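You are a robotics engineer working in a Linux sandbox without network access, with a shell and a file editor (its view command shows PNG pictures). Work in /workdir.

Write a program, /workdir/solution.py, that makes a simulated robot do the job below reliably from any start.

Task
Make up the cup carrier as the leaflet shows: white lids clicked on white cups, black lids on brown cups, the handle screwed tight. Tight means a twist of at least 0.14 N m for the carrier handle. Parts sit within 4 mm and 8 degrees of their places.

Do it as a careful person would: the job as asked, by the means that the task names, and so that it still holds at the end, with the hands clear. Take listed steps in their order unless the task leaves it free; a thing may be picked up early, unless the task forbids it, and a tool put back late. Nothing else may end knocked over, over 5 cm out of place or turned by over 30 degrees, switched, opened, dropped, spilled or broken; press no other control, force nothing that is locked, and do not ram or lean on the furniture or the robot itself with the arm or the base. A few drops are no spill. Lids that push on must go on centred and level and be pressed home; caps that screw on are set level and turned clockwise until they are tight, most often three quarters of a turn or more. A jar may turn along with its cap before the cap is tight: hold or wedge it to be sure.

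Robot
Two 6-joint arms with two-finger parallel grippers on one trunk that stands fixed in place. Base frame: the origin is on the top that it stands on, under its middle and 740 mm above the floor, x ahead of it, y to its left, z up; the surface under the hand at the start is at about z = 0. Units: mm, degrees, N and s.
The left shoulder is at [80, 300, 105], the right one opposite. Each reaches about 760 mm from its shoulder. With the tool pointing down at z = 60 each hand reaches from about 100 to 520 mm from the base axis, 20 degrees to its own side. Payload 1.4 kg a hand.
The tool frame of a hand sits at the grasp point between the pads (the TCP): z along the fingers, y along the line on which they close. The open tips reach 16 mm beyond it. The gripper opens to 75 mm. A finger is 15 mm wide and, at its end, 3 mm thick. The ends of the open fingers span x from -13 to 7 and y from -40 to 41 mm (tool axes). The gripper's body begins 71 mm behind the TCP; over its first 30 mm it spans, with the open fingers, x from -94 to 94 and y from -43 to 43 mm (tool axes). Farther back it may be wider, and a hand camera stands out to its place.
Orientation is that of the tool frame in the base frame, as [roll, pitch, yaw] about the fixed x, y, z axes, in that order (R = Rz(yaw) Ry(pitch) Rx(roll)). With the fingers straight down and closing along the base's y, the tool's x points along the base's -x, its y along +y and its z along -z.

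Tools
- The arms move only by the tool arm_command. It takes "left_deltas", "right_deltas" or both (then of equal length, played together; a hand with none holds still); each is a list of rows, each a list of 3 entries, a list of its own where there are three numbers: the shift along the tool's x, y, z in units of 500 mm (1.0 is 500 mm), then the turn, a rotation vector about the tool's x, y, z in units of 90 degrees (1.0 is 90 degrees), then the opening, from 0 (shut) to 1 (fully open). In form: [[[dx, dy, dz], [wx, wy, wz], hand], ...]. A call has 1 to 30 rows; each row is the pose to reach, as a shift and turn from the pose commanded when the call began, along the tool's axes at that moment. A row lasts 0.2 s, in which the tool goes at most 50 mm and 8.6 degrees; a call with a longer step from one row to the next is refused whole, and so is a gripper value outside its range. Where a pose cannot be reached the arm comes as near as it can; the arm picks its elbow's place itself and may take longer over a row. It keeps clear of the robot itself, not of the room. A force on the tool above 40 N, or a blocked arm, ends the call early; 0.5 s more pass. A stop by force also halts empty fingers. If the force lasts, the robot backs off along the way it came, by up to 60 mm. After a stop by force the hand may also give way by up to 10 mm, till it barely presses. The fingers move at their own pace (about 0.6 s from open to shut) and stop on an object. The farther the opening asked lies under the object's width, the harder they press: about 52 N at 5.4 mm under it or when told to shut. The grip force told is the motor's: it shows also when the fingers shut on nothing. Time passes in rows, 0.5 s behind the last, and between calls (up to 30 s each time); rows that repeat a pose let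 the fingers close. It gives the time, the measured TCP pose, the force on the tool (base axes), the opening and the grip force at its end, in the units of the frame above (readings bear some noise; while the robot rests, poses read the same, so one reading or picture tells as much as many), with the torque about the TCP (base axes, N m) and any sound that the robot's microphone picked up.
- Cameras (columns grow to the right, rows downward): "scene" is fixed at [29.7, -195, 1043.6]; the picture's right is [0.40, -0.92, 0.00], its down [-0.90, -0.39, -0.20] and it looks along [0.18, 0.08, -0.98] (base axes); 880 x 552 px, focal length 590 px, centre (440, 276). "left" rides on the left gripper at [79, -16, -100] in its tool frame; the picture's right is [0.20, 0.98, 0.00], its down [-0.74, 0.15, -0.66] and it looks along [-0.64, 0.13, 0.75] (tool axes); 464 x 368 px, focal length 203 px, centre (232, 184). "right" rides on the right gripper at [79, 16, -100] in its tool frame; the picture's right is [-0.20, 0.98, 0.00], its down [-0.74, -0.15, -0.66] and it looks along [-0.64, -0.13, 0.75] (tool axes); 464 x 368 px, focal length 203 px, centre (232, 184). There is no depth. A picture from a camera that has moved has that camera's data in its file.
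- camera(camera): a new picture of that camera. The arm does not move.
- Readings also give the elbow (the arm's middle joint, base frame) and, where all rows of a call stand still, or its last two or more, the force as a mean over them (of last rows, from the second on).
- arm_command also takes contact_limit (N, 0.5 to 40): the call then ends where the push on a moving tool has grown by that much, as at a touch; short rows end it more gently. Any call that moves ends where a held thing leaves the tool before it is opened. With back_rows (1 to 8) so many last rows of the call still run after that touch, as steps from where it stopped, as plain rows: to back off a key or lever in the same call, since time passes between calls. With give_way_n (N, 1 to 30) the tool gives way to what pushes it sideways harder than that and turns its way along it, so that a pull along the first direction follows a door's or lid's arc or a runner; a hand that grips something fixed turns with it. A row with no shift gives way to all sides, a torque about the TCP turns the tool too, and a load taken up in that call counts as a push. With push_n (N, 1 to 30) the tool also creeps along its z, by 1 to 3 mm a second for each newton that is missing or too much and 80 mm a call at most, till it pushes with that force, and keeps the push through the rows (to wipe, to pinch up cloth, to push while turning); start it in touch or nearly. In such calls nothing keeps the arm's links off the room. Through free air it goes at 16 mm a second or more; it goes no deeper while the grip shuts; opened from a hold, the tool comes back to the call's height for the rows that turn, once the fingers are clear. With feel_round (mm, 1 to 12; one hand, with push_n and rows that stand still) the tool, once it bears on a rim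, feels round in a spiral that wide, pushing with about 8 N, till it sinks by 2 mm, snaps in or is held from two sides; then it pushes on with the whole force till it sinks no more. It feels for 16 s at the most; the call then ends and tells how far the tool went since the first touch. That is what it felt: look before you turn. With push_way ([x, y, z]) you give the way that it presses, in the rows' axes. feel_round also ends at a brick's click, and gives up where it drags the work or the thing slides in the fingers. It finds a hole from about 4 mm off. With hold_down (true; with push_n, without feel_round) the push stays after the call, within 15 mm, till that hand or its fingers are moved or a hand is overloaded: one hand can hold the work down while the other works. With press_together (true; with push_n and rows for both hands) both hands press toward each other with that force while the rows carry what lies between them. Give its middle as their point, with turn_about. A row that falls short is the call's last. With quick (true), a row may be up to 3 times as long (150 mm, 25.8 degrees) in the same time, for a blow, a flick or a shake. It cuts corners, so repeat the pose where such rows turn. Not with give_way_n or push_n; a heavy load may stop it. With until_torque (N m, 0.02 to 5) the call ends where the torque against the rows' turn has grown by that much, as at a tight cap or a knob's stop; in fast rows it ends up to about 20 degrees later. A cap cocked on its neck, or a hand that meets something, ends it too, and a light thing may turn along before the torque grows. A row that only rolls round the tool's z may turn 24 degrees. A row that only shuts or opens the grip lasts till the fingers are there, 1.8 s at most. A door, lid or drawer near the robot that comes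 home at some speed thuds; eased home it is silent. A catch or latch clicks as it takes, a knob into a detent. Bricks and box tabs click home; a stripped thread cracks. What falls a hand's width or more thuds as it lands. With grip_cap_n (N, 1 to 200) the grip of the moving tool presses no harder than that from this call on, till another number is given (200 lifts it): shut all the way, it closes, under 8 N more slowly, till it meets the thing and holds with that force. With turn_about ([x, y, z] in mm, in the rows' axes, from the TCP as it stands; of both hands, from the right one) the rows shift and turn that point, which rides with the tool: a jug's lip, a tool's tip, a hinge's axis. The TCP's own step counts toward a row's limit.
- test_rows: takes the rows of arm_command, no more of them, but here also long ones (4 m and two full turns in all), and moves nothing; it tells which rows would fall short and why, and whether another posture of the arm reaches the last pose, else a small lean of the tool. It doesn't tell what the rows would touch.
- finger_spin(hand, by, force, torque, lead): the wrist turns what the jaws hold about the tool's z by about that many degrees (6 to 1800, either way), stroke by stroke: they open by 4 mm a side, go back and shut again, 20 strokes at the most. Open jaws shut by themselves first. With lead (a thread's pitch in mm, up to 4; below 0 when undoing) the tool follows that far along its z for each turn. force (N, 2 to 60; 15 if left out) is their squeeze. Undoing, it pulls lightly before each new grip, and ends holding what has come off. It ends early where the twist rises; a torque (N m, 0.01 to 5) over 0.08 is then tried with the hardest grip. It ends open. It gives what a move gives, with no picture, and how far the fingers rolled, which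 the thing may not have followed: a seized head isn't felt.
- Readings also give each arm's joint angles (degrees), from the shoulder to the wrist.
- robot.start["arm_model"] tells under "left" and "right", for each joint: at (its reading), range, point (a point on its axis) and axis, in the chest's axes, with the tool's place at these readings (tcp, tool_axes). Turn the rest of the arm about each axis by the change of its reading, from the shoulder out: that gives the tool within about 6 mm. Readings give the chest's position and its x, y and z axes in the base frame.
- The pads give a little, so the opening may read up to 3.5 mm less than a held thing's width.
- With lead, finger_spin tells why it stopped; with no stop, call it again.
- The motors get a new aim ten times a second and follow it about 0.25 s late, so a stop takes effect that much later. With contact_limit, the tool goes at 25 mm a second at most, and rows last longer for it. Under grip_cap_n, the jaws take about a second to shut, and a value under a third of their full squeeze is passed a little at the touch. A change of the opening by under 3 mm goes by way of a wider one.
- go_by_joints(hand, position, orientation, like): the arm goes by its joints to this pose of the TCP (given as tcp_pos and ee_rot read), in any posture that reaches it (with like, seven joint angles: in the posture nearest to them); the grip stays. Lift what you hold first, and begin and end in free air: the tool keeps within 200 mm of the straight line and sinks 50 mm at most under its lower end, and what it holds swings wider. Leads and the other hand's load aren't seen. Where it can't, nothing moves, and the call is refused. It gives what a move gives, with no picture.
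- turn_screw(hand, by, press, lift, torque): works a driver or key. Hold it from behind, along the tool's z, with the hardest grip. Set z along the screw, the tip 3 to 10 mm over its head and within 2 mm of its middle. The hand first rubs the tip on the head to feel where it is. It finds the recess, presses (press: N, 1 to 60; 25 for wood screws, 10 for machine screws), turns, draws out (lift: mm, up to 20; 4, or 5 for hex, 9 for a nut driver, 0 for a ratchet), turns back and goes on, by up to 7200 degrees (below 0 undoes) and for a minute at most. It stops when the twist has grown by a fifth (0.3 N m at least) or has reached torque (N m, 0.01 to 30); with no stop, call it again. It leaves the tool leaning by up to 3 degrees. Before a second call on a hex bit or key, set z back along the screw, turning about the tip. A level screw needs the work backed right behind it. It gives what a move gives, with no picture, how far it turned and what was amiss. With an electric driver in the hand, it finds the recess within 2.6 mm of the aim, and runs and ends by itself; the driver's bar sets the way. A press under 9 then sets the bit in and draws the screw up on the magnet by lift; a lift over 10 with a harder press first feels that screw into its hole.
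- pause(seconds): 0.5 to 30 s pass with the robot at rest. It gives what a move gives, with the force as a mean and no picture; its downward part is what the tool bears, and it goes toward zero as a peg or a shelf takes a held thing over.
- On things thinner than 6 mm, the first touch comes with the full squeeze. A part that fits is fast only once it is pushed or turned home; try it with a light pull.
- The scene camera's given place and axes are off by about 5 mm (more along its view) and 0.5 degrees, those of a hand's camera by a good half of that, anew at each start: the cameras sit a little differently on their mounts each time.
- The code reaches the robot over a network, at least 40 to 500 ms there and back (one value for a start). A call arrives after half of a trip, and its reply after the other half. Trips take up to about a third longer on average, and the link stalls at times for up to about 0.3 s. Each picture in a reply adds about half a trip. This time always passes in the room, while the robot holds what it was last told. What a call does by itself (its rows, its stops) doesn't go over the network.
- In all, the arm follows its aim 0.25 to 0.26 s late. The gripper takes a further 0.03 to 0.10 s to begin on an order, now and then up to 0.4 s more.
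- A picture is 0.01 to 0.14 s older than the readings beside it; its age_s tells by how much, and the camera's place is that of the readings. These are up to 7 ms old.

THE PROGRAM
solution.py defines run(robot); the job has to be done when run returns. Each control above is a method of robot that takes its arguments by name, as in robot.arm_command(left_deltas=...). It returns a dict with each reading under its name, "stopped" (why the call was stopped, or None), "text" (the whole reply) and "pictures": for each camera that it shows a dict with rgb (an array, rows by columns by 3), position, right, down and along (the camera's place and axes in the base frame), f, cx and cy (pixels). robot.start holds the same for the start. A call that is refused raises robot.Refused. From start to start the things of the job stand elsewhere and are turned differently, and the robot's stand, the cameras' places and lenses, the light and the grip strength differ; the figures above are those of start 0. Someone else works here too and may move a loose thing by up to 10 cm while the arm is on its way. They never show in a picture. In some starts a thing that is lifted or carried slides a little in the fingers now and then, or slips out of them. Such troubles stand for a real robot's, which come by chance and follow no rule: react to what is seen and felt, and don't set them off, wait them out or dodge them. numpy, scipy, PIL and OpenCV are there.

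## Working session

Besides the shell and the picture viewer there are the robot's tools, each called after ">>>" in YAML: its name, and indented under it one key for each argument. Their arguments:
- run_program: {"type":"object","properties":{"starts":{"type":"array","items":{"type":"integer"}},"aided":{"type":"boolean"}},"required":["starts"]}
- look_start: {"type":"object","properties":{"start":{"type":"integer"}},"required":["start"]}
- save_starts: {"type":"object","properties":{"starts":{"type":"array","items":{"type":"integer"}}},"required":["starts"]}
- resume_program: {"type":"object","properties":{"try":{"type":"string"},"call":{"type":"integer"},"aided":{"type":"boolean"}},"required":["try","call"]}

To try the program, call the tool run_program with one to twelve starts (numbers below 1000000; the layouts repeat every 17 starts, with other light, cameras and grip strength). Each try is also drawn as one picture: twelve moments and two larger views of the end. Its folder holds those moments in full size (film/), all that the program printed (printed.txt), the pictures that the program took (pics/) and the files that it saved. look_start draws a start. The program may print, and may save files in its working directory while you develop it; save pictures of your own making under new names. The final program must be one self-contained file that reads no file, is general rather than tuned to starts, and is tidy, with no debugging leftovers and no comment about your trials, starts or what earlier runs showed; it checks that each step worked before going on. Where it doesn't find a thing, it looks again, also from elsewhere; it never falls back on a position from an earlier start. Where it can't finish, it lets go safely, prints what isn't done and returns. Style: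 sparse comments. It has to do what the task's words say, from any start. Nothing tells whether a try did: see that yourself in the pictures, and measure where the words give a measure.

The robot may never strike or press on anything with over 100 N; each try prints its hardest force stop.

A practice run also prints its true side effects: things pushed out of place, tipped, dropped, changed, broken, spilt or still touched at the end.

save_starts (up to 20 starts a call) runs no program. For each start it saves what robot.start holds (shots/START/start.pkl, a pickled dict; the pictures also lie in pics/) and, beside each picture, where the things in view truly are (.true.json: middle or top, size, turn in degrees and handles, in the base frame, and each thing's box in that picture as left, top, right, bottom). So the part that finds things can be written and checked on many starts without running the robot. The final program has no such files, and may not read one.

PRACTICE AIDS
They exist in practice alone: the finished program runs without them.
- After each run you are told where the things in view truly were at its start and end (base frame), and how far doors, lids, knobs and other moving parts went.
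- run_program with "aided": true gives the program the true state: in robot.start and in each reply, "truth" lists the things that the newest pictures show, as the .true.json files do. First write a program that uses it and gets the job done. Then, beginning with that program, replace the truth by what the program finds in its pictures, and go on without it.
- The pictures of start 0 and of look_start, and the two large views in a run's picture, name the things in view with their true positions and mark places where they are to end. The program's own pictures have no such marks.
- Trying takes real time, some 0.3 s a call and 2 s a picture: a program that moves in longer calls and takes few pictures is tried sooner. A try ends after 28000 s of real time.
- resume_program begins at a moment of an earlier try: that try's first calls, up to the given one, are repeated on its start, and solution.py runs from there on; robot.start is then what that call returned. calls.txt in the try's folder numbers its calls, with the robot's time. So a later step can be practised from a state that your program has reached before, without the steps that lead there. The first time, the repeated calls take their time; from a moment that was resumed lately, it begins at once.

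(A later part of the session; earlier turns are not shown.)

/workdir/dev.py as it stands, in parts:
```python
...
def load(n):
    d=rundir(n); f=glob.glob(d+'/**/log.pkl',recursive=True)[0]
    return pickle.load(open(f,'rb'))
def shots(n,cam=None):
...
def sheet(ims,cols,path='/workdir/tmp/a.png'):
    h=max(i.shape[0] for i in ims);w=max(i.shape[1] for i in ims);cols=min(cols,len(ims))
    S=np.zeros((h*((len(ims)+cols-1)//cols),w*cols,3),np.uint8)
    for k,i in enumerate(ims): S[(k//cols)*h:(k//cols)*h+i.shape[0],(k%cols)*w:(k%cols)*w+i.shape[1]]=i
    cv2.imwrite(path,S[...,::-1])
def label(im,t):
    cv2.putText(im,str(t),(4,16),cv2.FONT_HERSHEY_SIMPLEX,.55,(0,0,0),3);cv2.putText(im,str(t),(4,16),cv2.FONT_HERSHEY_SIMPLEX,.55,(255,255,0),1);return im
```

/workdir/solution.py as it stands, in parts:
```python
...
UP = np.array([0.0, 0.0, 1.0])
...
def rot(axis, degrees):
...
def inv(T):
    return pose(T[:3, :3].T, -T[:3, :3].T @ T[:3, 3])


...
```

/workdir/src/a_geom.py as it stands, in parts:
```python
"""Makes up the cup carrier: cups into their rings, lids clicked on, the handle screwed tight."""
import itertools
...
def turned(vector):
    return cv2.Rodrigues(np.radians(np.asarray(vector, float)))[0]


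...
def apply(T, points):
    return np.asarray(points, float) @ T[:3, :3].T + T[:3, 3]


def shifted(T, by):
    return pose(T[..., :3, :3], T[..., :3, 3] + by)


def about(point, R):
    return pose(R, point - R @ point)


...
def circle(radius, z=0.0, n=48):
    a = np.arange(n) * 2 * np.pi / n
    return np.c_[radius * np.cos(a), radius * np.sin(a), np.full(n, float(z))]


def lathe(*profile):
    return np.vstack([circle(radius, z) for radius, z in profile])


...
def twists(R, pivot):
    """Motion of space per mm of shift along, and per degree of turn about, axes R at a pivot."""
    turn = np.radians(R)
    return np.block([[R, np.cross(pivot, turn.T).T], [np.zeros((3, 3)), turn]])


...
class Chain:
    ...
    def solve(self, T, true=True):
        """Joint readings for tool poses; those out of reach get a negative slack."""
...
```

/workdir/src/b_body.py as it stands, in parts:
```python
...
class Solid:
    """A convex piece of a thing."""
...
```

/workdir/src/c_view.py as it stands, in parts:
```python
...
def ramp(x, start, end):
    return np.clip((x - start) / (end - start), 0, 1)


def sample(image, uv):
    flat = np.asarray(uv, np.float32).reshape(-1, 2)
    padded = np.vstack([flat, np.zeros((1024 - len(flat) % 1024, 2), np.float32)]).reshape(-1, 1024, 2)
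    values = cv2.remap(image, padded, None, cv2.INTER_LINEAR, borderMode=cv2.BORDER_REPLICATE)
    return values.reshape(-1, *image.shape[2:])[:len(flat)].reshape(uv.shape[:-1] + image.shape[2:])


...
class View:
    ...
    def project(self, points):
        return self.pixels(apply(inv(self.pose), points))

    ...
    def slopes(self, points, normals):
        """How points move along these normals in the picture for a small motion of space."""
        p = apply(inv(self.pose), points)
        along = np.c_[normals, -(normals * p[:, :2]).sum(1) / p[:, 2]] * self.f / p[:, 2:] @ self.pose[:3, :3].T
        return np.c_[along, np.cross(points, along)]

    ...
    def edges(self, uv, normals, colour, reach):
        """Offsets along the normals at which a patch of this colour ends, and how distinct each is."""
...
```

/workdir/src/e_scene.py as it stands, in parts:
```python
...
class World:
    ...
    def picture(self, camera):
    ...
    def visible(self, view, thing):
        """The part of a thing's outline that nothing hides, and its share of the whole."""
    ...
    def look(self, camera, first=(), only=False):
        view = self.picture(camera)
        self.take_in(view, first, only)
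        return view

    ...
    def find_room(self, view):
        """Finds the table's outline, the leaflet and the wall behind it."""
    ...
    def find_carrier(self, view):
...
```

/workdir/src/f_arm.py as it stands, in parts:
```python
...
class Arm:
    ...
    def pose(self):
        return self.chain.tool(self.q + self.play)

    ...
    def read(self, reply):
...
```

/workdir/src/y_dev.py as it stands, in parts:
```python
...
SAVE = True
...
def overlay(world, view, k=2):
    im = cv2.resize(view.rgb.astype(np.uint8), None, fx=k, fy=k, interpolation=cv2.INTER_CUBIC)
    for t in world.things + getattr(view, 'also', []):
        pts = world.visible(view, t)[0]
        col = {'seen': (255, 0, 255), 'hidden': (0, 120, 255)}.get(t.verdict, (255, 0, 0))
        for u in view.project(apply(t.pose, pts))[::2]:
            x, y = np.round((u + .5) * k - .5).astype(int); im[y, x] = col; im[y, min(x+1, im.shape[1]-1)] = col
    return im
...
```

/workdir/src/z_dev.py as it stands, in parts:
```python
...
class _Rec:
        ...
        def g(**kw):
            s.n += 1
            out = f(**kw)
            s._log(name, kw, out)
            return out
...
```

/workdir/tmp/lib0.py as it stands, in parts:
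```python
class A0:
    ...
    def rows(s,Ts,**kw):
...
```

```bash
cd /workdir && cat src/f_arm.py src/y_dev.py src/z_dev.py dev.py tmp/h1.py
```

```text
# ---------------------------------------------------------------- moving

TABLE = "table"
OPEN = 75.0
BACKLASH = np.array([0.16, 0, 0, 0, 0.04, 0.04])
STIFFNESS = np.array([80.0, 80.0, 80.0, 10.0, 10.0, 10.0])


class Setback(Exception):
    """A step did not work out; the job takes stock and tries again."""


def line(a, b, step=2.5):
    return np.linspace(a, b, 2 + int(np.abs(b - a).max() / step))


class Arm:
    def __init__(self, world, side):
        self.world, self.side = world, side
        self.chain = Chain(side, world.robot.start["arm_model"][side])
        world.belief.add(self.chain, self.chain.spread)
        self.q = self.chain.angles(world.robot.start[side + "_joint angles"])
        self.play = np.zeros(6)
        self.read(world.robot.start)
        self.aim = self.q.copy()
        self.opening = min(self.gap, OPEN)
        self.friction = np.array([0.22, 0.5, 0.45, 0.35, 0.4, 0.4])
        self.sag = np.zeros(6)
        self.held = None
        self.calibrated = False

    @property
    def pose(self):
        return self.chain.tool(self.q + self.play)

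    def sway(self):
        return [(self.chain.span, self.chain.sway(self.q + self.play, False))]

    def read(self, reply):
        R = Rotation.from_euler("xyz", reply[self.side + "_ee_rot"], degrees=True).as_matrix()
        q = self.chain.angles(reply[self.side + "_joint angles"])
        finer = self.chain.solve(pose(R, reply[self.side + "_tcp_pos"]), False)
        q = finer if np.abs(finer - q).max() < 0.5 else q
        keep = np.exp(-np.abs(q - self.q).max() / 15)
        self.world.belief.loosen(self.chain, self.chain.slop * np.sqrt(1 - keep ** 2), keep)
        self.play = np.clip(self.play - (q - self.q), -BACKLASH, BACKLASH)
        self.q, self.reply = q, reply
        self.gap = reply[self.side + "_opening"]
        self.force = np.array(reply.get(self.side + "_mean force", reply[self.side + "_force"]))
        self.torque = np.array(reply[self.side + "_torque"])

    def send(self, aims, **options):
        """Plays joint aims as rows; returns why the robot stopped early, if it did."""
        poses = self.chain.tool(aims, False)
        self.heard = ""
        for first in range(0, len(aims), 28):
            steps = inv(self.chain.tool(self.aim, False)) @ poses[first:first + 28]
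            rows = [[(D[:3, 3] / 500).round(7).tolist(), (turn_of(D) / 90).round(7).tolist(), float(self.opening / OPEN)]
                    for D in steps]
            reply = self.world.robot.arm_command(**{self.side + "_deltas": rows}, **options)
            self.read(reply)
            self.aim = np.array(aims[first + len(rows) - 1], float)
            self.heard += " ".join(str(value) for key, value in reply.items() if "sound" in key or "heard" in key)
            extra(reply)  # dev
            if reply["stopped"] or any("out of reach" in key for key in reply):
                self.aim = self.q + self.sag
                return reply["stopped"] or "out of reach"
        return None

    def give(self, q, force, at):
        """How far the soft joints must be overdriven for the tool to exert this force at a point."""
        frames = self.chain.frames(q)
        torques = [F[:3, "xyz".index(a)] @ np.cross(at - F[:3, 3], force) / 1000 for F, a in zip(frames, JOINT_AXES)]
        return np.degrees(torques / STIFFNESS)

    def follow(self, path, speed=28.0, free=True, extra=0.0, **options):
        """Goes along joint postures, easing in and out and leading each joint by its friction."""
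        path = np.vstack([line(a, b, 1.0) for a, b in zip([self.q, *path], path)])
        T = self.chain.tool(path, False)
        turn = np.degrees(norm(np.diff(T[:, :3, :3], axis=0).reshape(-1, 9)) / np.sqrt(2))
        run = np.r_[0, np.cumsum(np.maximum(norm(np.diff(T[:, :3, 3], axis=0)), 6 * turn) + 1e-6)]
        t = np.linspace(0, 1, 3 + int(1.3 * run[-1] / speed))
        at = run[-1] * (0.2 * t + 0.8 * (3 * t ** 2 - 2 * t ** 3))
        qs = np.array([np.interp(at, run, joint) for joint in path.T]).T
        lead = np.clip(np.diff(qs, axis=0) / 0.03, -1, 1)
        aims = qs[1:] + self.sag + lead * self.friction + np.outer(t[1:], np.ones(6) * extra)
        aims = np.clip(aims, self.chain.low - [0, 0, 4, 0, 0, 0] + 0.1, self.chain.high - 0.1)
        stopped = self.send(np.vstack([line(self.aim, aims[0])[1:-1], aims, aims[-1], aims[-1]]), **options)
        if stopped and free:
            raise Setback(f"the {self.side} arm stopped: {stopped}")
        if free:
            miss = np.clip(path[-1] - self.q, -1, 1)
            self.sag = np.clip(self.sag + 0.35 * miss, -2, 2)
            self.friction = np.clip(self.friction + 0.15 * miss * lead[-1], 0.05, 1.5)
        return stopped

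    def straight(self, goal, start=None):
        """Postures along the straight way to a tool pose."""
        start = self.pose if start is None else start
        count = 2 + int(max(norm(goal[:3, 3] - start[:3, 3]) / 8, norm(turn_of(inv(start) @ goal)) / 4))
        return self.chain.solve(np.array([blend(start, goal, t) for t in np.linspace(0, 1, count)[1:]]))

    def glide(self, goal, speed=12.0, **options):
        path = self.straight(goal)
        if self.chain.slack(path).min() < -2:
            raise Setback(f"the {self.side} arm cannot reach that far")
        return self.follow(path - np.clip(self.play - (path - self.q), -BACKLASH, BACKLASH), speed, **options)

    def off(self, goal, point):
        return apply(goal, point) - apply(self.pose, point)

    def settle(self, goal, point=(0, 0, 10), within=0.8):
        for _ in range(6):
            if norm(self.off(goal, point)) < within and norm(turn_of(inv(goal) @ self.pose)) < 1.2:
                return
            self.glide(goal)

    def grip(self, opening, force=200):
        self.opening = float(np.clip(opening, 0, OPEN))
        self.send([self.aim] * 2, grip_cap_n=force)
        for _ in range(4):
            before = self.gap
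            if abs(self.gap - self.opening) < 1:
                return
            self.send([self.aim] * 2)
            if abs(self.gap - before) < 0.5:
                return

    def balls(self, q, gap):
        """Balls that cover the fingers, the rest of the hand, the links, and what is held."""
        frames = self.chain.frames(q)
        camera = CAMERA_BALLS * [1, self.chain.signs[0], 1, 1]
        links = np.concatenate([moved(frames[k], balls) for k, balls in LINK_BALLS.items()], -2)
        load = np.zeros((0, 4))
        if self.held:
            points = self.held.shape.points[::4]
            points = apply(self.held.state, np.vstack([points, np.outer(np.linspace(0, 1, 7), self.held.shape.middle)]))
            load = np.c_[points, np.ones(len(points))]
        return (moved(frames[-1], np.vstack(both_fingers(FINGER_BALLS, gap))),
                moved(frames[-1], np.vstack([PALM_BALLS, camera])), links, moved(frames[-1], load))

    def clearance(self, qs, gap=None, touching=()):
        """The least room around the arm at each posture; fingers and load may meet what is `touching`."""
        fingers, hand, links, load = self.balls(np.atleast_2d(qs), self.gap if gap is None else gap)
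        balls = np.concatenate([hand + [0, 0, 0, 3], links + [0, 0, 0, 6], fingers, load], 1)
        body = hand.shape[1] + links.shape[1]
        room = np.minimum(balls[..., 2] - balls[..., 3], 60)
        if TABLE in touching:
            room[:, body:] = 60
        for thing in self.world.things + self.world.fixed:
            if thing is self.held:
                continue
            some = balls[:, :body] if thing in touching else balls
            p = apply(inv(thing.pose), some[..., :3])
            for solid in thing.shape.solids:
                near = np.nonzero(norm(p - solid.middle) - some[..., 3] < solid.radius + 60)
                spare = 6 if thing.shape in (LEAFLET, WALL) else 0
                room[near] = np.minimum(room[near], solid.distance(p[near]) - some[..., 3][near] - spare)
        other = next(arm for arm in self.world.arms.values() if arm is not self)
        theirs = np.vstack(other.balls(other.q, other.gap)[1:3])[None] + [0, 0, 0, 25]
        wrist = len(LINK_BALLS[3])
        pairs = ((balls[:, :body + 40:2], theirs), (np.concatenate([hand[:, -4:], fingers[:, ::5]], 1), links[:, wrist:]))
        gaps = [(norm(a[:, :, None, :3] - b[:, None, :, :3]) - a[:, :, None, 3] - b[:, None, :, 3]).min((1, 2))
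                for a, b in pairs]
        return np.min([room.min(1), *gaps], axis=0)

    def route(self, goal):
        """Postures by which to reach another one through free air, or None."""
        ends = np.array([self.q, goal])
        ends_room, ends_at = self.clearance(ends), self.chain.tool(ends)[:, :3, 3]
        rng = np.random.default_rng(0)

        def clear(a, b, margin):
            qs = line(a, b, 2.0)
            away = norm(self.chain.tool(qs)[:, None, :3, 3] - ends_at)
            return (self.clearance(qs) >= np.minimum(margin, (ends_room - 2 + 0.15 * away).min(1))).all()

        def raised(q, by, scatter=0.0):
            q = q + by * np.array([0, -1, -0.15, 0.4, 0, 0]) + scatter * rng.normal(size=6) * [1, 0.6, 0.8, 1, 1, 2]
            return np.clip(q, self.chain.low + 2, self.chain.high - 2)

        for margin in (28, 16, 8):
            options = [[]] + [[raised(q, by) for q in ends] for by in (6, 12, 20, 30, 45)]
            options += [[raised(q, rng.uniform(5, 45), 12) for q in ends] for _ in range(40)]
            for vias in options:
                path = [self.q, *vias, goal]
                if all(clear(a, b, margin) for a, b in zip(path, path[1:])):
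                    return path[1:]
        return None

    def travel(self, goal):
        path = self.route(goal)
        if path is None:
            raise Setback(f"the {self.side} arm finds no free way")
        for q in path:
            self.follow([q])


VERBOSE = False
SAVE = True
def extra(reply):
    for k, v in reply.items():
        if k in ('t', 'text', 'truth', 'pictures') or k.startswith('chest') or 'allow a turn' in k: continue
        if k.split('_', 1)[-1] in ('tcp_pos', 'ee_rot', 'force', 'mean force', 'torque', 'opening', 'grasp_force', 'joint angles', 'elbow'): continue
        if v: note('  !!', k, ':', v)
def overlay(world, view, k=2):
    im = cv2.resize(view.rgb.astype(np.uint8), None, fx=k, fy=k, interpolation=cv2.INTER_CUBIC)
    for t in world.things + getattr(view, 'also', []):
        pts = world.visible(view, t)[0]
        col = {'seen': (255, 0, 255), 'hidden': (0, 120, 255)}.get(t.verdict, (255, 0, 0))
        for u in view.project(apply(t.pose, pts))[::2]:
            x, y = np.round((u + .5) * k - .5).astype(int); im[y, x] = col; im[y, min(x+1, im.shape[1]-1)] = col
    return im
def draw(world, view):
    if SAVE:
        view.n = getattr(view, 'n', LOG[-1][0])
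        cv2.imwrite('ov%04d.jpg' % view.n, overlay(world, view, 2 if view.size[0] < 500 else 1)[..., ::-1], [cv2.IMWRITE_JPEG_QUALITY, 92])


import pickle as _pk, time as _tm, traceback as _tb
_run = run
LOG = []
class _Rec:
    def __init__(s, r):
        s._r = r; s.Refused = r.Refused; s.start = r.start; s.n = 0
        s._log('start', {}, r.start)
    def _log(s, name, kw, out):
        o = {k: v for k, v in out.items() if k != 'pictures'}
        o['pictures'] = {c: {k: v for k, v in p.items() if k != 'rgb'} for c, p in out.get('pictures', {}).items()}
        LOG.append((s.n, name, kw, o))
    def __getattr__(s, name):
        f = getattr(s._r, name)
        def g(**kw):
            s.n += 1
            out = f(**kw)
            s._log(name, kw, out)
            return out
        return g
def note(*a):
    with np.printoptions(precision=1, suppress=True, linewidth=200):
        print('[%d]' % (LOG[-1][0] if LOG else 0), *[round(float(x), 2) if isinstance(x, (float, np.floating)) else x for x in a])
def keep(name, **kw):
    LOG.append((LOG[-1][0] if LOG else 0, 'keep:' + name, _pk.loads(_pk.dumps(kw)), {}))
def run(robot):
    t0 = _tm.process_time()
    try:
        _run(_Rec(robot))
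    finally:
        print('cpu', round(_tm.process_time() - t0))
        _pk.dump(LOG, open('log.pkl', 'wb'))
import pickle,glob,os,sys
import numpy as np, cv2
np.set_printoptions(precision=2,suppress=True,linewidth=180)
def rundir(n): return glob.glob(f'/workdir/runs/{int(n):03d}_*')[0] if isinstance(n,int) else f'/workdir/runs/{int(n[0]):03d}_start{n[1]}'
def load(n):
    d=rundir(n); f=glob.glob(d+'/**/log.pkl',recursive=True)[0]
    return pickle.load(open(f,'rb'))
def shots(n,cam=None):
    d=rundir(n); L=load(n); last=None; out=[]; files={c:sorted(glob.glob(f'{d}/pics/*_{c}.png'),key=lambda f:int(os.path.basename(f).split('_')[0])) for c in ('scene','left','right')}
    for i,name,kw,o in L:
        if 't' in o: last=o
        for c,p in o.get('pictures',{}).items():
            if cam and c!=cam: continue
            p=dict(p); p['rgb']=cv2.imread(files[c].pop(0))[...,::-1].copy(); p['n']=i;p['cam']=c;p['read']=last;p['truth']=o.get('truth')
            out.append(p)
    return out
def sheet(ims,cols,path='/workdir/tmp/a.png'):
    h=max(i.shape[0] for i in ims);w=max(i.shape[1] for i in ims);cols=min(cols,len(ims))
    S=np.zeros((h*((len(ims)+cols-1)//cols),w*cols,3),np.uint8)
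    for k,i in enumerate(ims): S[(k//cols)*h:(k//cols)*h+i.shape[0],(k%cols)*w:(k%cols)*w+i.shape[1]]=i
    cv2.imwrite(path,S[...,::-1])
def label(im,t):
    cv2.putText(im,str(t),(4,16),cv2.FONT_HERSHEY_SIMPLEX,.55,(0,0,0),3);cv2.putText(im,str(t),(4,16),cv2.FONT_HERSHEY_SIMPLEX,.55,(255,255,0),1);return im
import glob,json,time
for f in sorted(glob.glob('src/[a-f]_*.py'))+['src/y_dev.py']: exec(compile(open(f).read(),f,'exec'))
exec(open('dev.py').read());SAVE=False
def note(*a): print(*a)
class Fake:
    def camera(s,camera): return {'pictures':{camera:s.pic}}
def build(st,h,n=99):
    L=load((5,st));r=Fake();r.start=L[0][3];S=shots((5,st));r.start['pictures']={s['cam']:s for s in S[:3]}
    w=World(r);r.pic=r.start['pictures']['scene'];t0=time.time();v=w.picture('scene');w.find_room(v);w.find_carrier(v);print(time.time()-t0);V=[v]
    for i,s in enumerate(S[3:3+n]):
        r.pic=s;w.arms[h].read(s['read']);V.append(w.look(h))
        if i==7:
            t0=time.time();w.discover(V);print('discover',time.time()-t0)
        if i%4==0: print(i,''.join(t.verdict[0] for t in w.things))
    for t in w.things:
        c=apply(t.pose,[0,0,{'handle':55}.get(t.shape.name,0)]);tr=min(L[0][3]['truth'],key=lambda x:norm(np.array(x['centre'][:2])-c[:2]))
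        print(t.shape.name,t.colour,int(t.lean),tr['name'],c[:2]-tr['centre'][:2],round(heading(t.pose[:,0])),tr['yaw'])
    return w,V
if __name__=='__main__':
    t0=time.time();w,V=build(8,'right');print(time.time()-t0)
    sheet([overlay(w,V[i]) for i in (-10,-7,-6,-1)],2)
```

View /workdir/tmp/a.png

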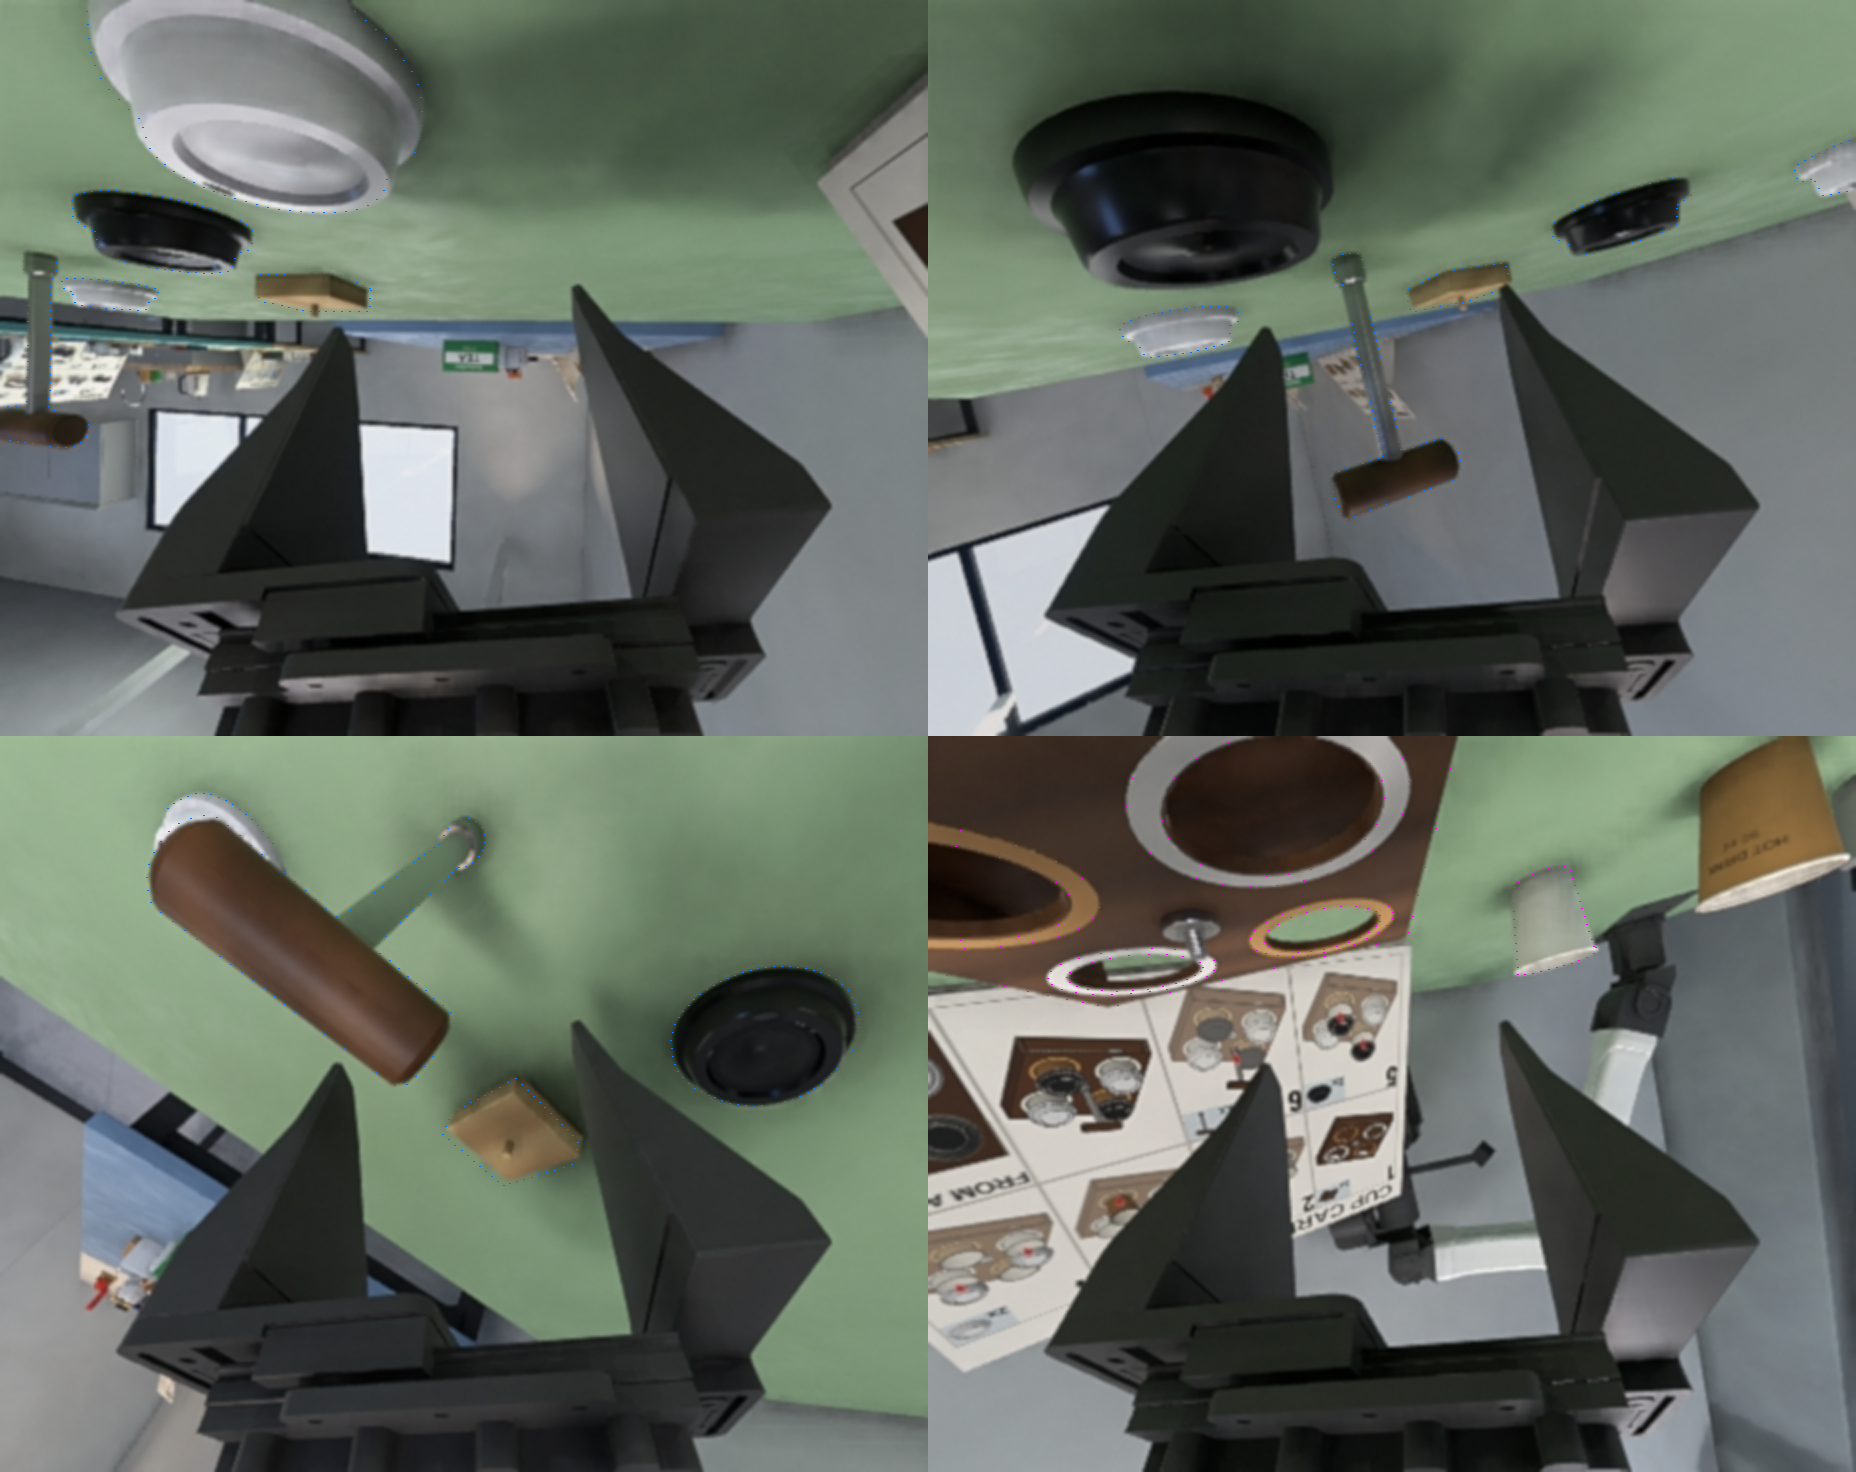

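View /workdir/start0/pics/000_scene.png

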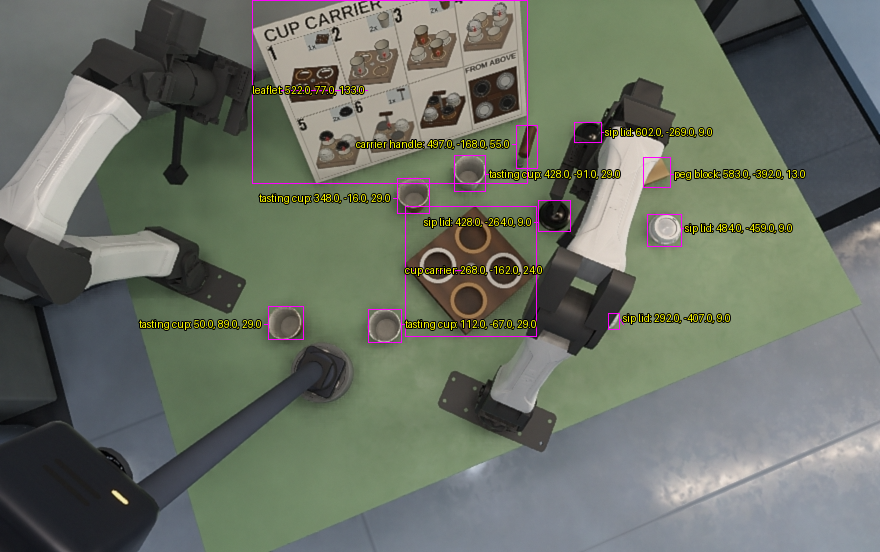

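```bash
cd /workdir && cat > tmp/v1.py <<'E'
exec(open('dev.py').read())
S=shots((5,8),'right')
ims=[label(np.ascontiguousarray(s['rgb'][::-1,::-1][100:]),i) for i,s in list(enumerate(S))[-10:]]
ims=[cv2.resize(i,None,fx=1.3,fy=1.3,interpolation=cv2.INTER_CUBIC) for i in ims]
sheet(ims,3)
E
python3 tmp/v1.py
```

```text
(no output)
```

View /workdir/tmp/a.png

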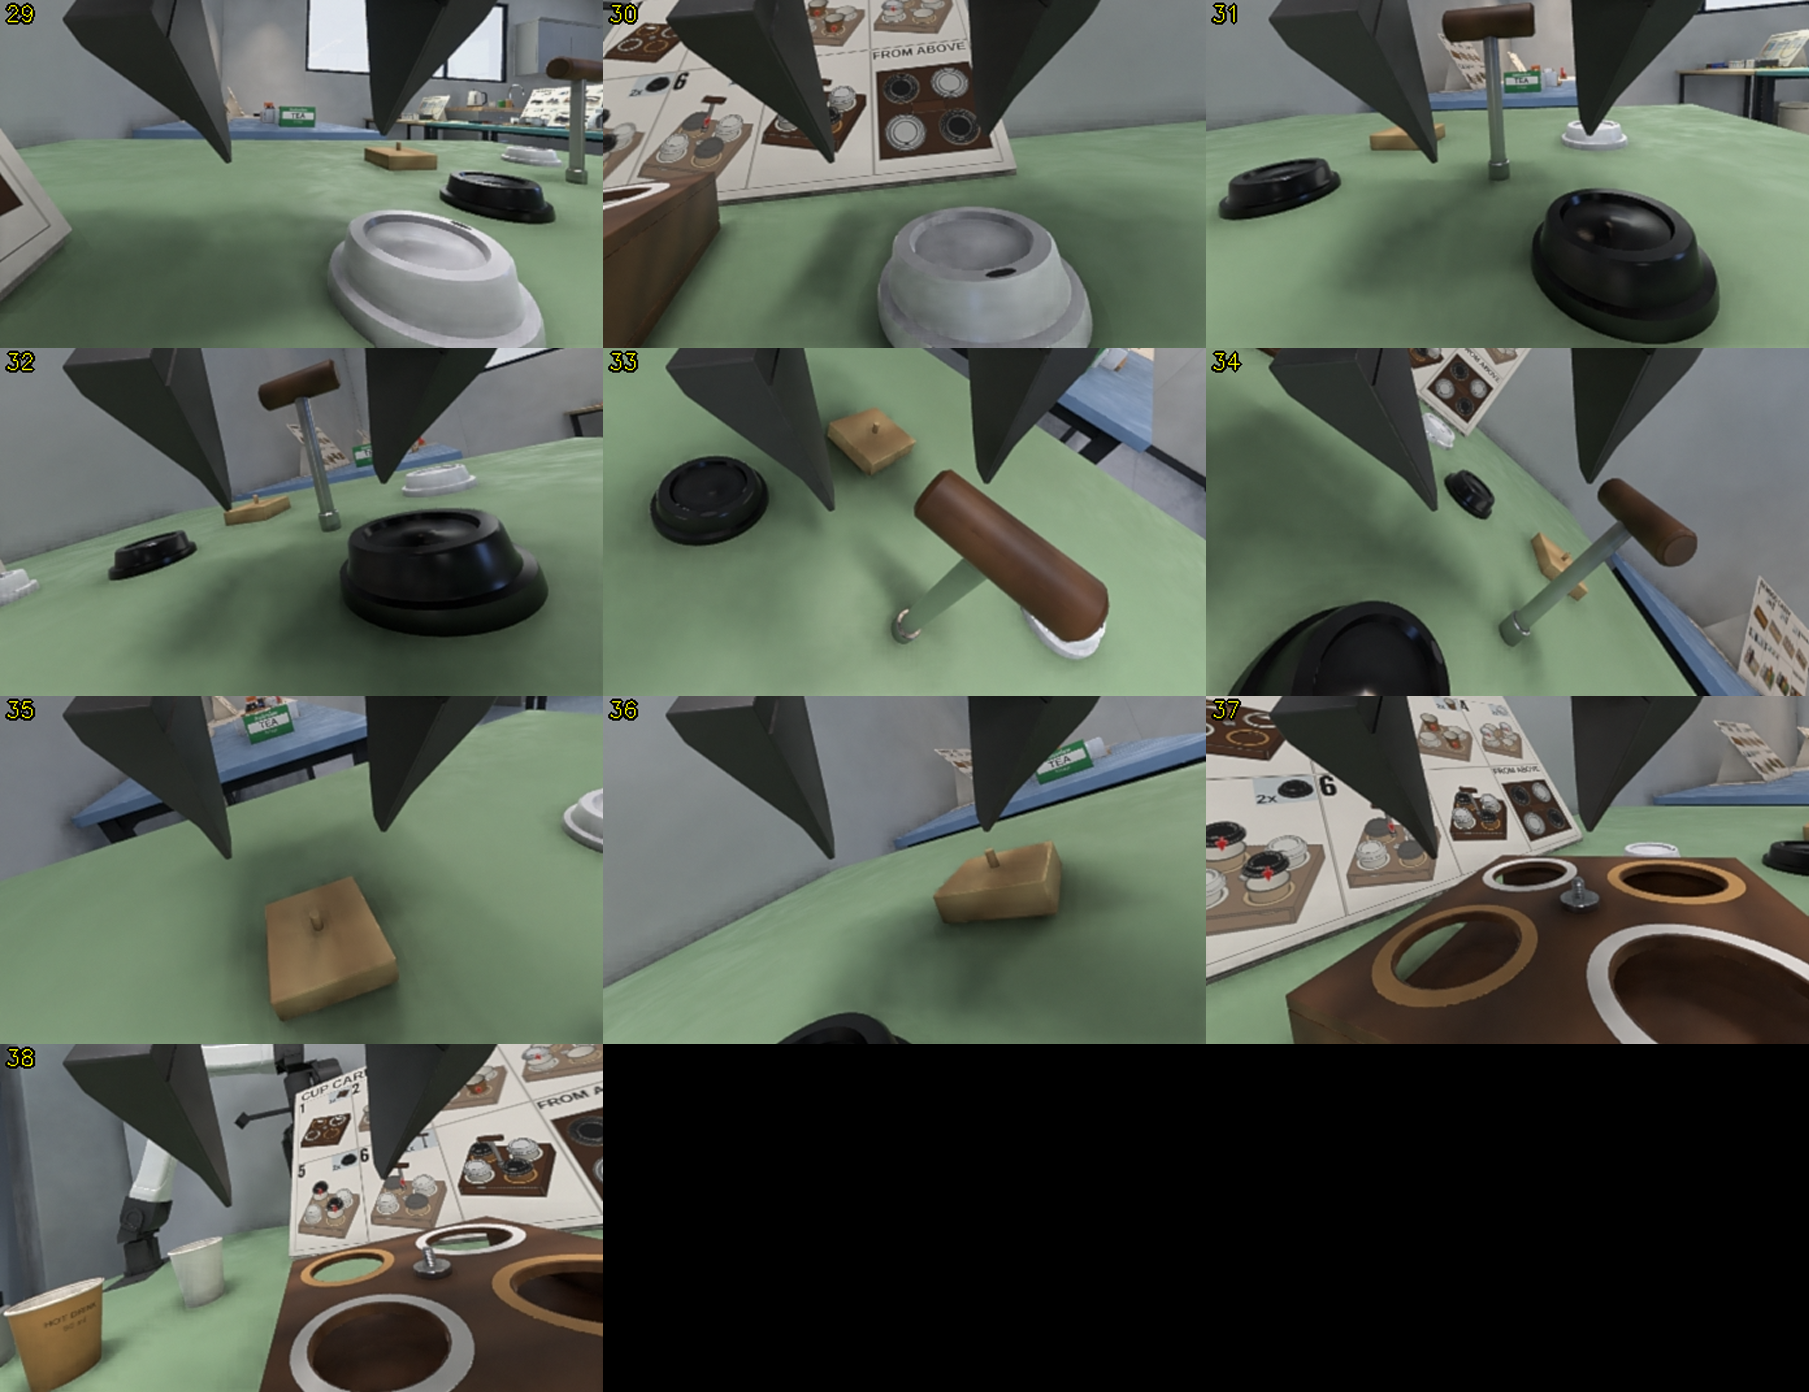

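```bash
cd /workdir && cat > tmp/ba2.py <<'E'
import glob,json,time
for f in sorted(glob.glob('src/[a-f]_*.py'))+['src/y_dev.py']: exec(compile(open(f).read(),f,'exec'))
exec(open('dev.py').read());SAVE=False
from scipy.optimize import least_squares
def note(*a): pass
class Fake:
    def camera(s,camera): return {'pictures':{camera:s.pic}}
def build(st,h):
    L=load((5,st));r=Fake();r.start=L[0][3];S=shots((5,st));r.start['pictures']={s['cam']:s for s in S[:3]}
    w=World(r);r.pic=r.start['pictures']['scene'];v=w.picture('scene');w.find_room(v);w.find_carrier(v);V=[]
    for t in L[0][3]['truth']:
        T=pose(rot('z',t.get('yaw',0) or 0),[*t['centre'][:2],0])
        if t['name']=='cup carrier':
            c=w.things[0]; w.put(c,pose(c.pose[:3,:3],T[:3,3]),None,(.3,.3,.1,.1,.1,1)); continue
        sh={'tasting cup':CUP,'sip lid':WHITE_LID,'carrier handle':HANDLE,'peg block':BLOCK}.get(t['name'])
        if sh is WHITE_LID:
            vals=[]
            for s in S[3:]:
                vv=View(s,v.table);uv=vv.project(T[:3,3]+9*UP)
                if (uv>5).all() and uv[0]<455 and uv[1]<130: vals.append(sample(cv2.erode(vv.rgb,np.ones((15,15)))[...,1].copy(),uv[None])[0])
            b=sample(v.maps['black'],v.project(circle(15,12,8)+T[:3,3])).mean()
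            if (np.median(vals)<40 if vals else b>.5): sh=BLACK_LID
        if sh: w.add(sh,T,(.3,.3,.1,.1,.1,1))
    for s in S[3:]:
        r.pic=s;w.arms[h].read(s['read']);v=w.look(h);v.P=v.pose.copy();V.append(v)
    print([(t.shape.name,t.colour) for t in w.things])
    return w,V
def mk(p):
    return {'lid':[lathe((p['l0'],0),(p['l1'],p['lz'])),lathe((p['l2'],p['lz']),(p['l3'],p['lh']))],
     'cup':[lathe((p['c0'],0),(p['c1'],55)),lathe((p['c2']-.7,p['ch']-2.4),(p['c2'],p['ch']-1.2),(p['c2']-.7,p['ch']))],
     'handle':[lathe((p['hr']-1,-p['hl']),(p['hr'],1-p['hl']),(p['hr'],p['hl']-1),(p['hr']-1,p['hl']))[:,::-1]+p['hz']*UP,lathe((p['hs'],10),(p['hs'],92)),lathe((p['hk'],0),(p['hk'],p['hkz']))],
     'block':[box((-p['b'],p['b']),(-p['b'],p['b']),(0,p['bz']))]}
P=dict(l0=30.5,l1=30,lz=6,l2=25,l3=22.5,lh=17,c0=19,c1=25.5,c2=27,ch=57,hr=10,hl=28,hz=100,hs=4.5,hk=6.5,hkz=10,b=26,bz=16)
Ws=[build(8,'right'),build(14,'right'),build(7,'left')]
names=list(P)
for it in range(7):
    M=mk(P)
    for sh in (CUP,WHITE_LID,BLACK_LID,HANDLE,BLOCK):
        for k,pts in enumerate(M[sh.name]): sh.solids[k]=Solid(pts,sh.solids[k].colour)
    dM=[mk({**P,n:P[n]+.05}) for n in names]
    N=len(names);idx={}
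    for w,V in Ws:
        for o in w.things+V: idx[id(o)]=N;N+=6
    H=np.zeros((N,N));g=np.zeros(N);H[range(len(names)),range(len(names))]+=1/2**2;stat={}
    for w,V in Ws:
        for t in w.things:
            i=idx[id(t)];H[range(i,i+6),range(i,i+6)]+=1/np.array([1,1,.001,.001,.001,2])**2
        for v in V:
            if it==0: v.pose=v.P.copy();v.d=np.zeros(6)
            j=idx[id(v)];pr=1/np.array([.7,.7,.7,.25,.25,.25])**2;H[range(j,j+6),range(j,j+6)]+=pr;g[j:j+6]-=pr*v.d
            for t in w.things:
                pts,nr,col,share=w.visible(v,t)
                if len(pts)<15: continue
                W=apply(t.pose,pts);uv=v.project(W);off,st=np.zeros((2,len(uv)))
                for c in set(col): k=col==c;off[k],st[k]=v.edges(uv[k],nr[k],c,[6,5,4,3,2,2,2][it])
                J=np.zeros((len(uv),len(names)+12));rows=v.slopes(W,nr)
                J[:,-12:-6]=rows@twists(np.eye(3),t.at);J[:,-6:]=-rows@twists(np.eye(3),v.pose[:3,3])
                if t.shape.name in M:
                    sup=lambda m:np.array([(v.project(apply(t.pose,s))@nr.T).max(0) for s in m[t.shape.name]])
                    s0=sup(M);which=np.abs(s0-(uv*nr).sum(1)).argmin(0);r=np.arange(len(uv))
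                    for k,m in enumerate(dM):
                        if names[k][0]==t.shape.name[0]: J[:,k]=(sup(m)-s0)[which,r]/.05
                wt=ramp(st,.08,.35)/(1+(off/[3,2,1.5,1,.7,.5,.5][it])**2)**2/.5**2
                ii=np.r_[np.arange(len(names)),idx[id(t)]+np.arange(6),j+np.arange(6)]
                H[np.ix_(ii,ii)]+=(J.T*wt)@J;g[ii]+=(J.T*wt)@off
                stat.setdefault(t.shape.name+t.colour,[]).append(np.c_[off,st])
    d=np.linalg.solve(H,g)
    for k,n in enumerate(names): P[n]+=d[k]
    for w,V in Ws:
        for t in w.things: t.set(t.state,d[idx[id(t)]:][:6])
        for v in V:
            e=d[idx[id(v)]:][:6];v.d+=e;v.pose=shifted(about(v.pose[:3,3],turned(e[3:]))@v.pose,e[:3])
    print({n:round(float(P[n]),2) for n in names})
print(np.sqrt(np.diag(np.linalg.inv(H)))[:len(names)])
for k,s in stat.items():
    s=np.vstack(s);print(k,len(s),np.percentile(s[:,0],[5,25,50,75,95]),np.percentile(s[:,1],[5,25,50]))
w,V=Ws[0]
sheet([overlay(w,V[i],3)[::-1,::-1][500:,200:] for i in (-10,-7,-6,-5,-4,-1)],2)
E
time python3 tmp/ba2.py
```

```text
[('carrier', 'thing'), ('cup', 'white'), ('cup', 'tan'), ('cup', 'white'), ('cup', 'tan'), ('lid', 'white'), ('lid', 'black'), ('lid', 'white'), ('lid', 'black'), ('handle', 'brown'), ('block', 'brown')]
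[('carrier', 'thing'), ('cup', 'white'), ('cup', 'tan'), ('cup', 'white'), ('cup', 'tan'), ('lid', 'white'), ('lid', 'black'), ('lid', 'white'), ('lid', 'black'), ('handle', 'brown')]
[('carrier', 'thing'), ('cup', 'white'), ('cup', 'tan'), ('cup', 'white'), ('cup', 'tan'), ('lid', 'white'), ('lid', 'black'), ('lid', 'white'), ('lid', 'black'), ('handle', 'brown'), ('block', 'brown')]
{'l0': 30.0, 'l1': 29.42, 'lz': 5.49, 'l2': 25.27, 'l3': 23.01, 'lh': 16.62, 'c0': 19.4, 'c1': 25.73, 'c2': 27.91, 'ch': 56.72, 'hr': 9.81, 'hl': 27.29, 'hz': 99.8, 'hs': 4.85, 'hk': 6.74, 'hkz': 10.74, 'b': 26.97, 'bz': 15.69}
{'l0': 29.84, 'l1': 29.21, 'lz': 5.31, 'l2': 25.46, 'l3': 23.16, 'lh': 16.64, 'c0': 19.55, 'c1': 25.89, 'c2': 27.96, 'ch': 56.75, 'hr': 9.79, 'hl': 27.22, 'hz': 99.76, 'hs': 4.88, 'hk': 6.81, 'hkz': 11.15, 'b': 27.4, 'bz': 15.57}
{'l0': 29.79, 'l1': 29.13, 'lz': 5.32, 'l2': 25.65, 'l3': 23.17, 'lh': 16.69, 'c0': 19.61, 'c1': 26.03, 'c2': 27.97, 'ch': 56.78, 'hr': 9.8, 'hl': 27.22, 'hz': 99.75, 'hs': 4.88, 'hk': 6.84, 'hkz': 11.31, 'b': 27.54, 'bz': 15.58}
{'l0': 29.81, 'l1': 29.07, 'lz': 5.39, 'l2': 25.81, 'l3': 23.14, 'lh': 16.73, 'c0': 19.65, 'c1': 26.11, 'c2': 27.97, 'ch': 56.81, 'hr': 9.8, 'hl': 27.22, 'hz': 99.74, 'hs': 4.88, 'hk': 6.86, 'hkz': 11.39, 'b': 27.63, 'bz': 15.53}
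{'l0': 29.83, 'l1': 29.03, 'lz': 5.45, 'l2': 25.94, 'l3': 23.11, 'lh': 16.75, 'c0': 19.67, 'c1': 26.17, 'c2': 27.98, 'ch': 56.84, 'hr': 9.81, 'hl': 27.21, 'hz': 99.73, 'hs': 4.88, 'hk': 6.88, 'hkz': 11.39, 'b': 27.68, 'bz': 15.52}
{'l0': 29.84, 'l1': 29.01, 'lz': 5.47, 'l2': 26.04, 'l3': 23.08, 'lh': 16.75, 'c0': 19.68, 'c1': 26.22, 'c2': 27.98, 'ch': 56.86, 'hr': 9.82, 'hl': 27.19, 'hz': 99.73, 'hs': 4.88, 'hk': 6.89, 'hkz': 11.39, 'b': 27.72, 'bz': 15.52}
{'l0': 29.85, 'l1': 29.0, 'lz': 5.48, 'l2': 26.12, 'l3': 23.07, 'lh': 16.75, 'c0': 19.69, 'c1': 26.25, 'c2': 27.98, 'ch': 56.87, 'hr': 9.82, 'hl': 27.18, 'hz': 99.73, 'hs': 4.88, 'hk': 6.89, 'hkz': 11.4, 'b': 27.74, 'bz': 15.52}
[0.03 0.04 0.08 0.06 0.05 0.04 0.03 0.02 0.02 0.03 0.02 0.04 0.04 0.01 0.04 0.15 0.05 0.09]
carrierthing 39752 [-0.25 -0.    0.09  0.22  0.37] [0.52 0.84 1.02]
cupwhite 5753 [-1.8  -0.29  0.02  0.25  0.69] [0.07 0.37 0.7 ]
lidwhite 3205 [-2.5  -0.33  0.07  0.37  0.94] [0.   0.49 0.79]
cuptan 3993 [-0.67 -0.17  0.01  0.18  0.54] [0.12 0.43 0.7 ]
lidblack 3518 [-0.36 -0.15 -0.05  0.04  0.3 ] [0.1  0.3  0.67]
blockbrown 950 [-0.88 -0.25 -0.01  0.2   0.58] [0.41 0.63 0.75]
handlebrown 3201 [-0.42 -0.13 -0.01  0.11  0.49] [0.14 0.28 0.32]
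real	0m45.716s
user	0m56.348s
sys	0m1.853s
```

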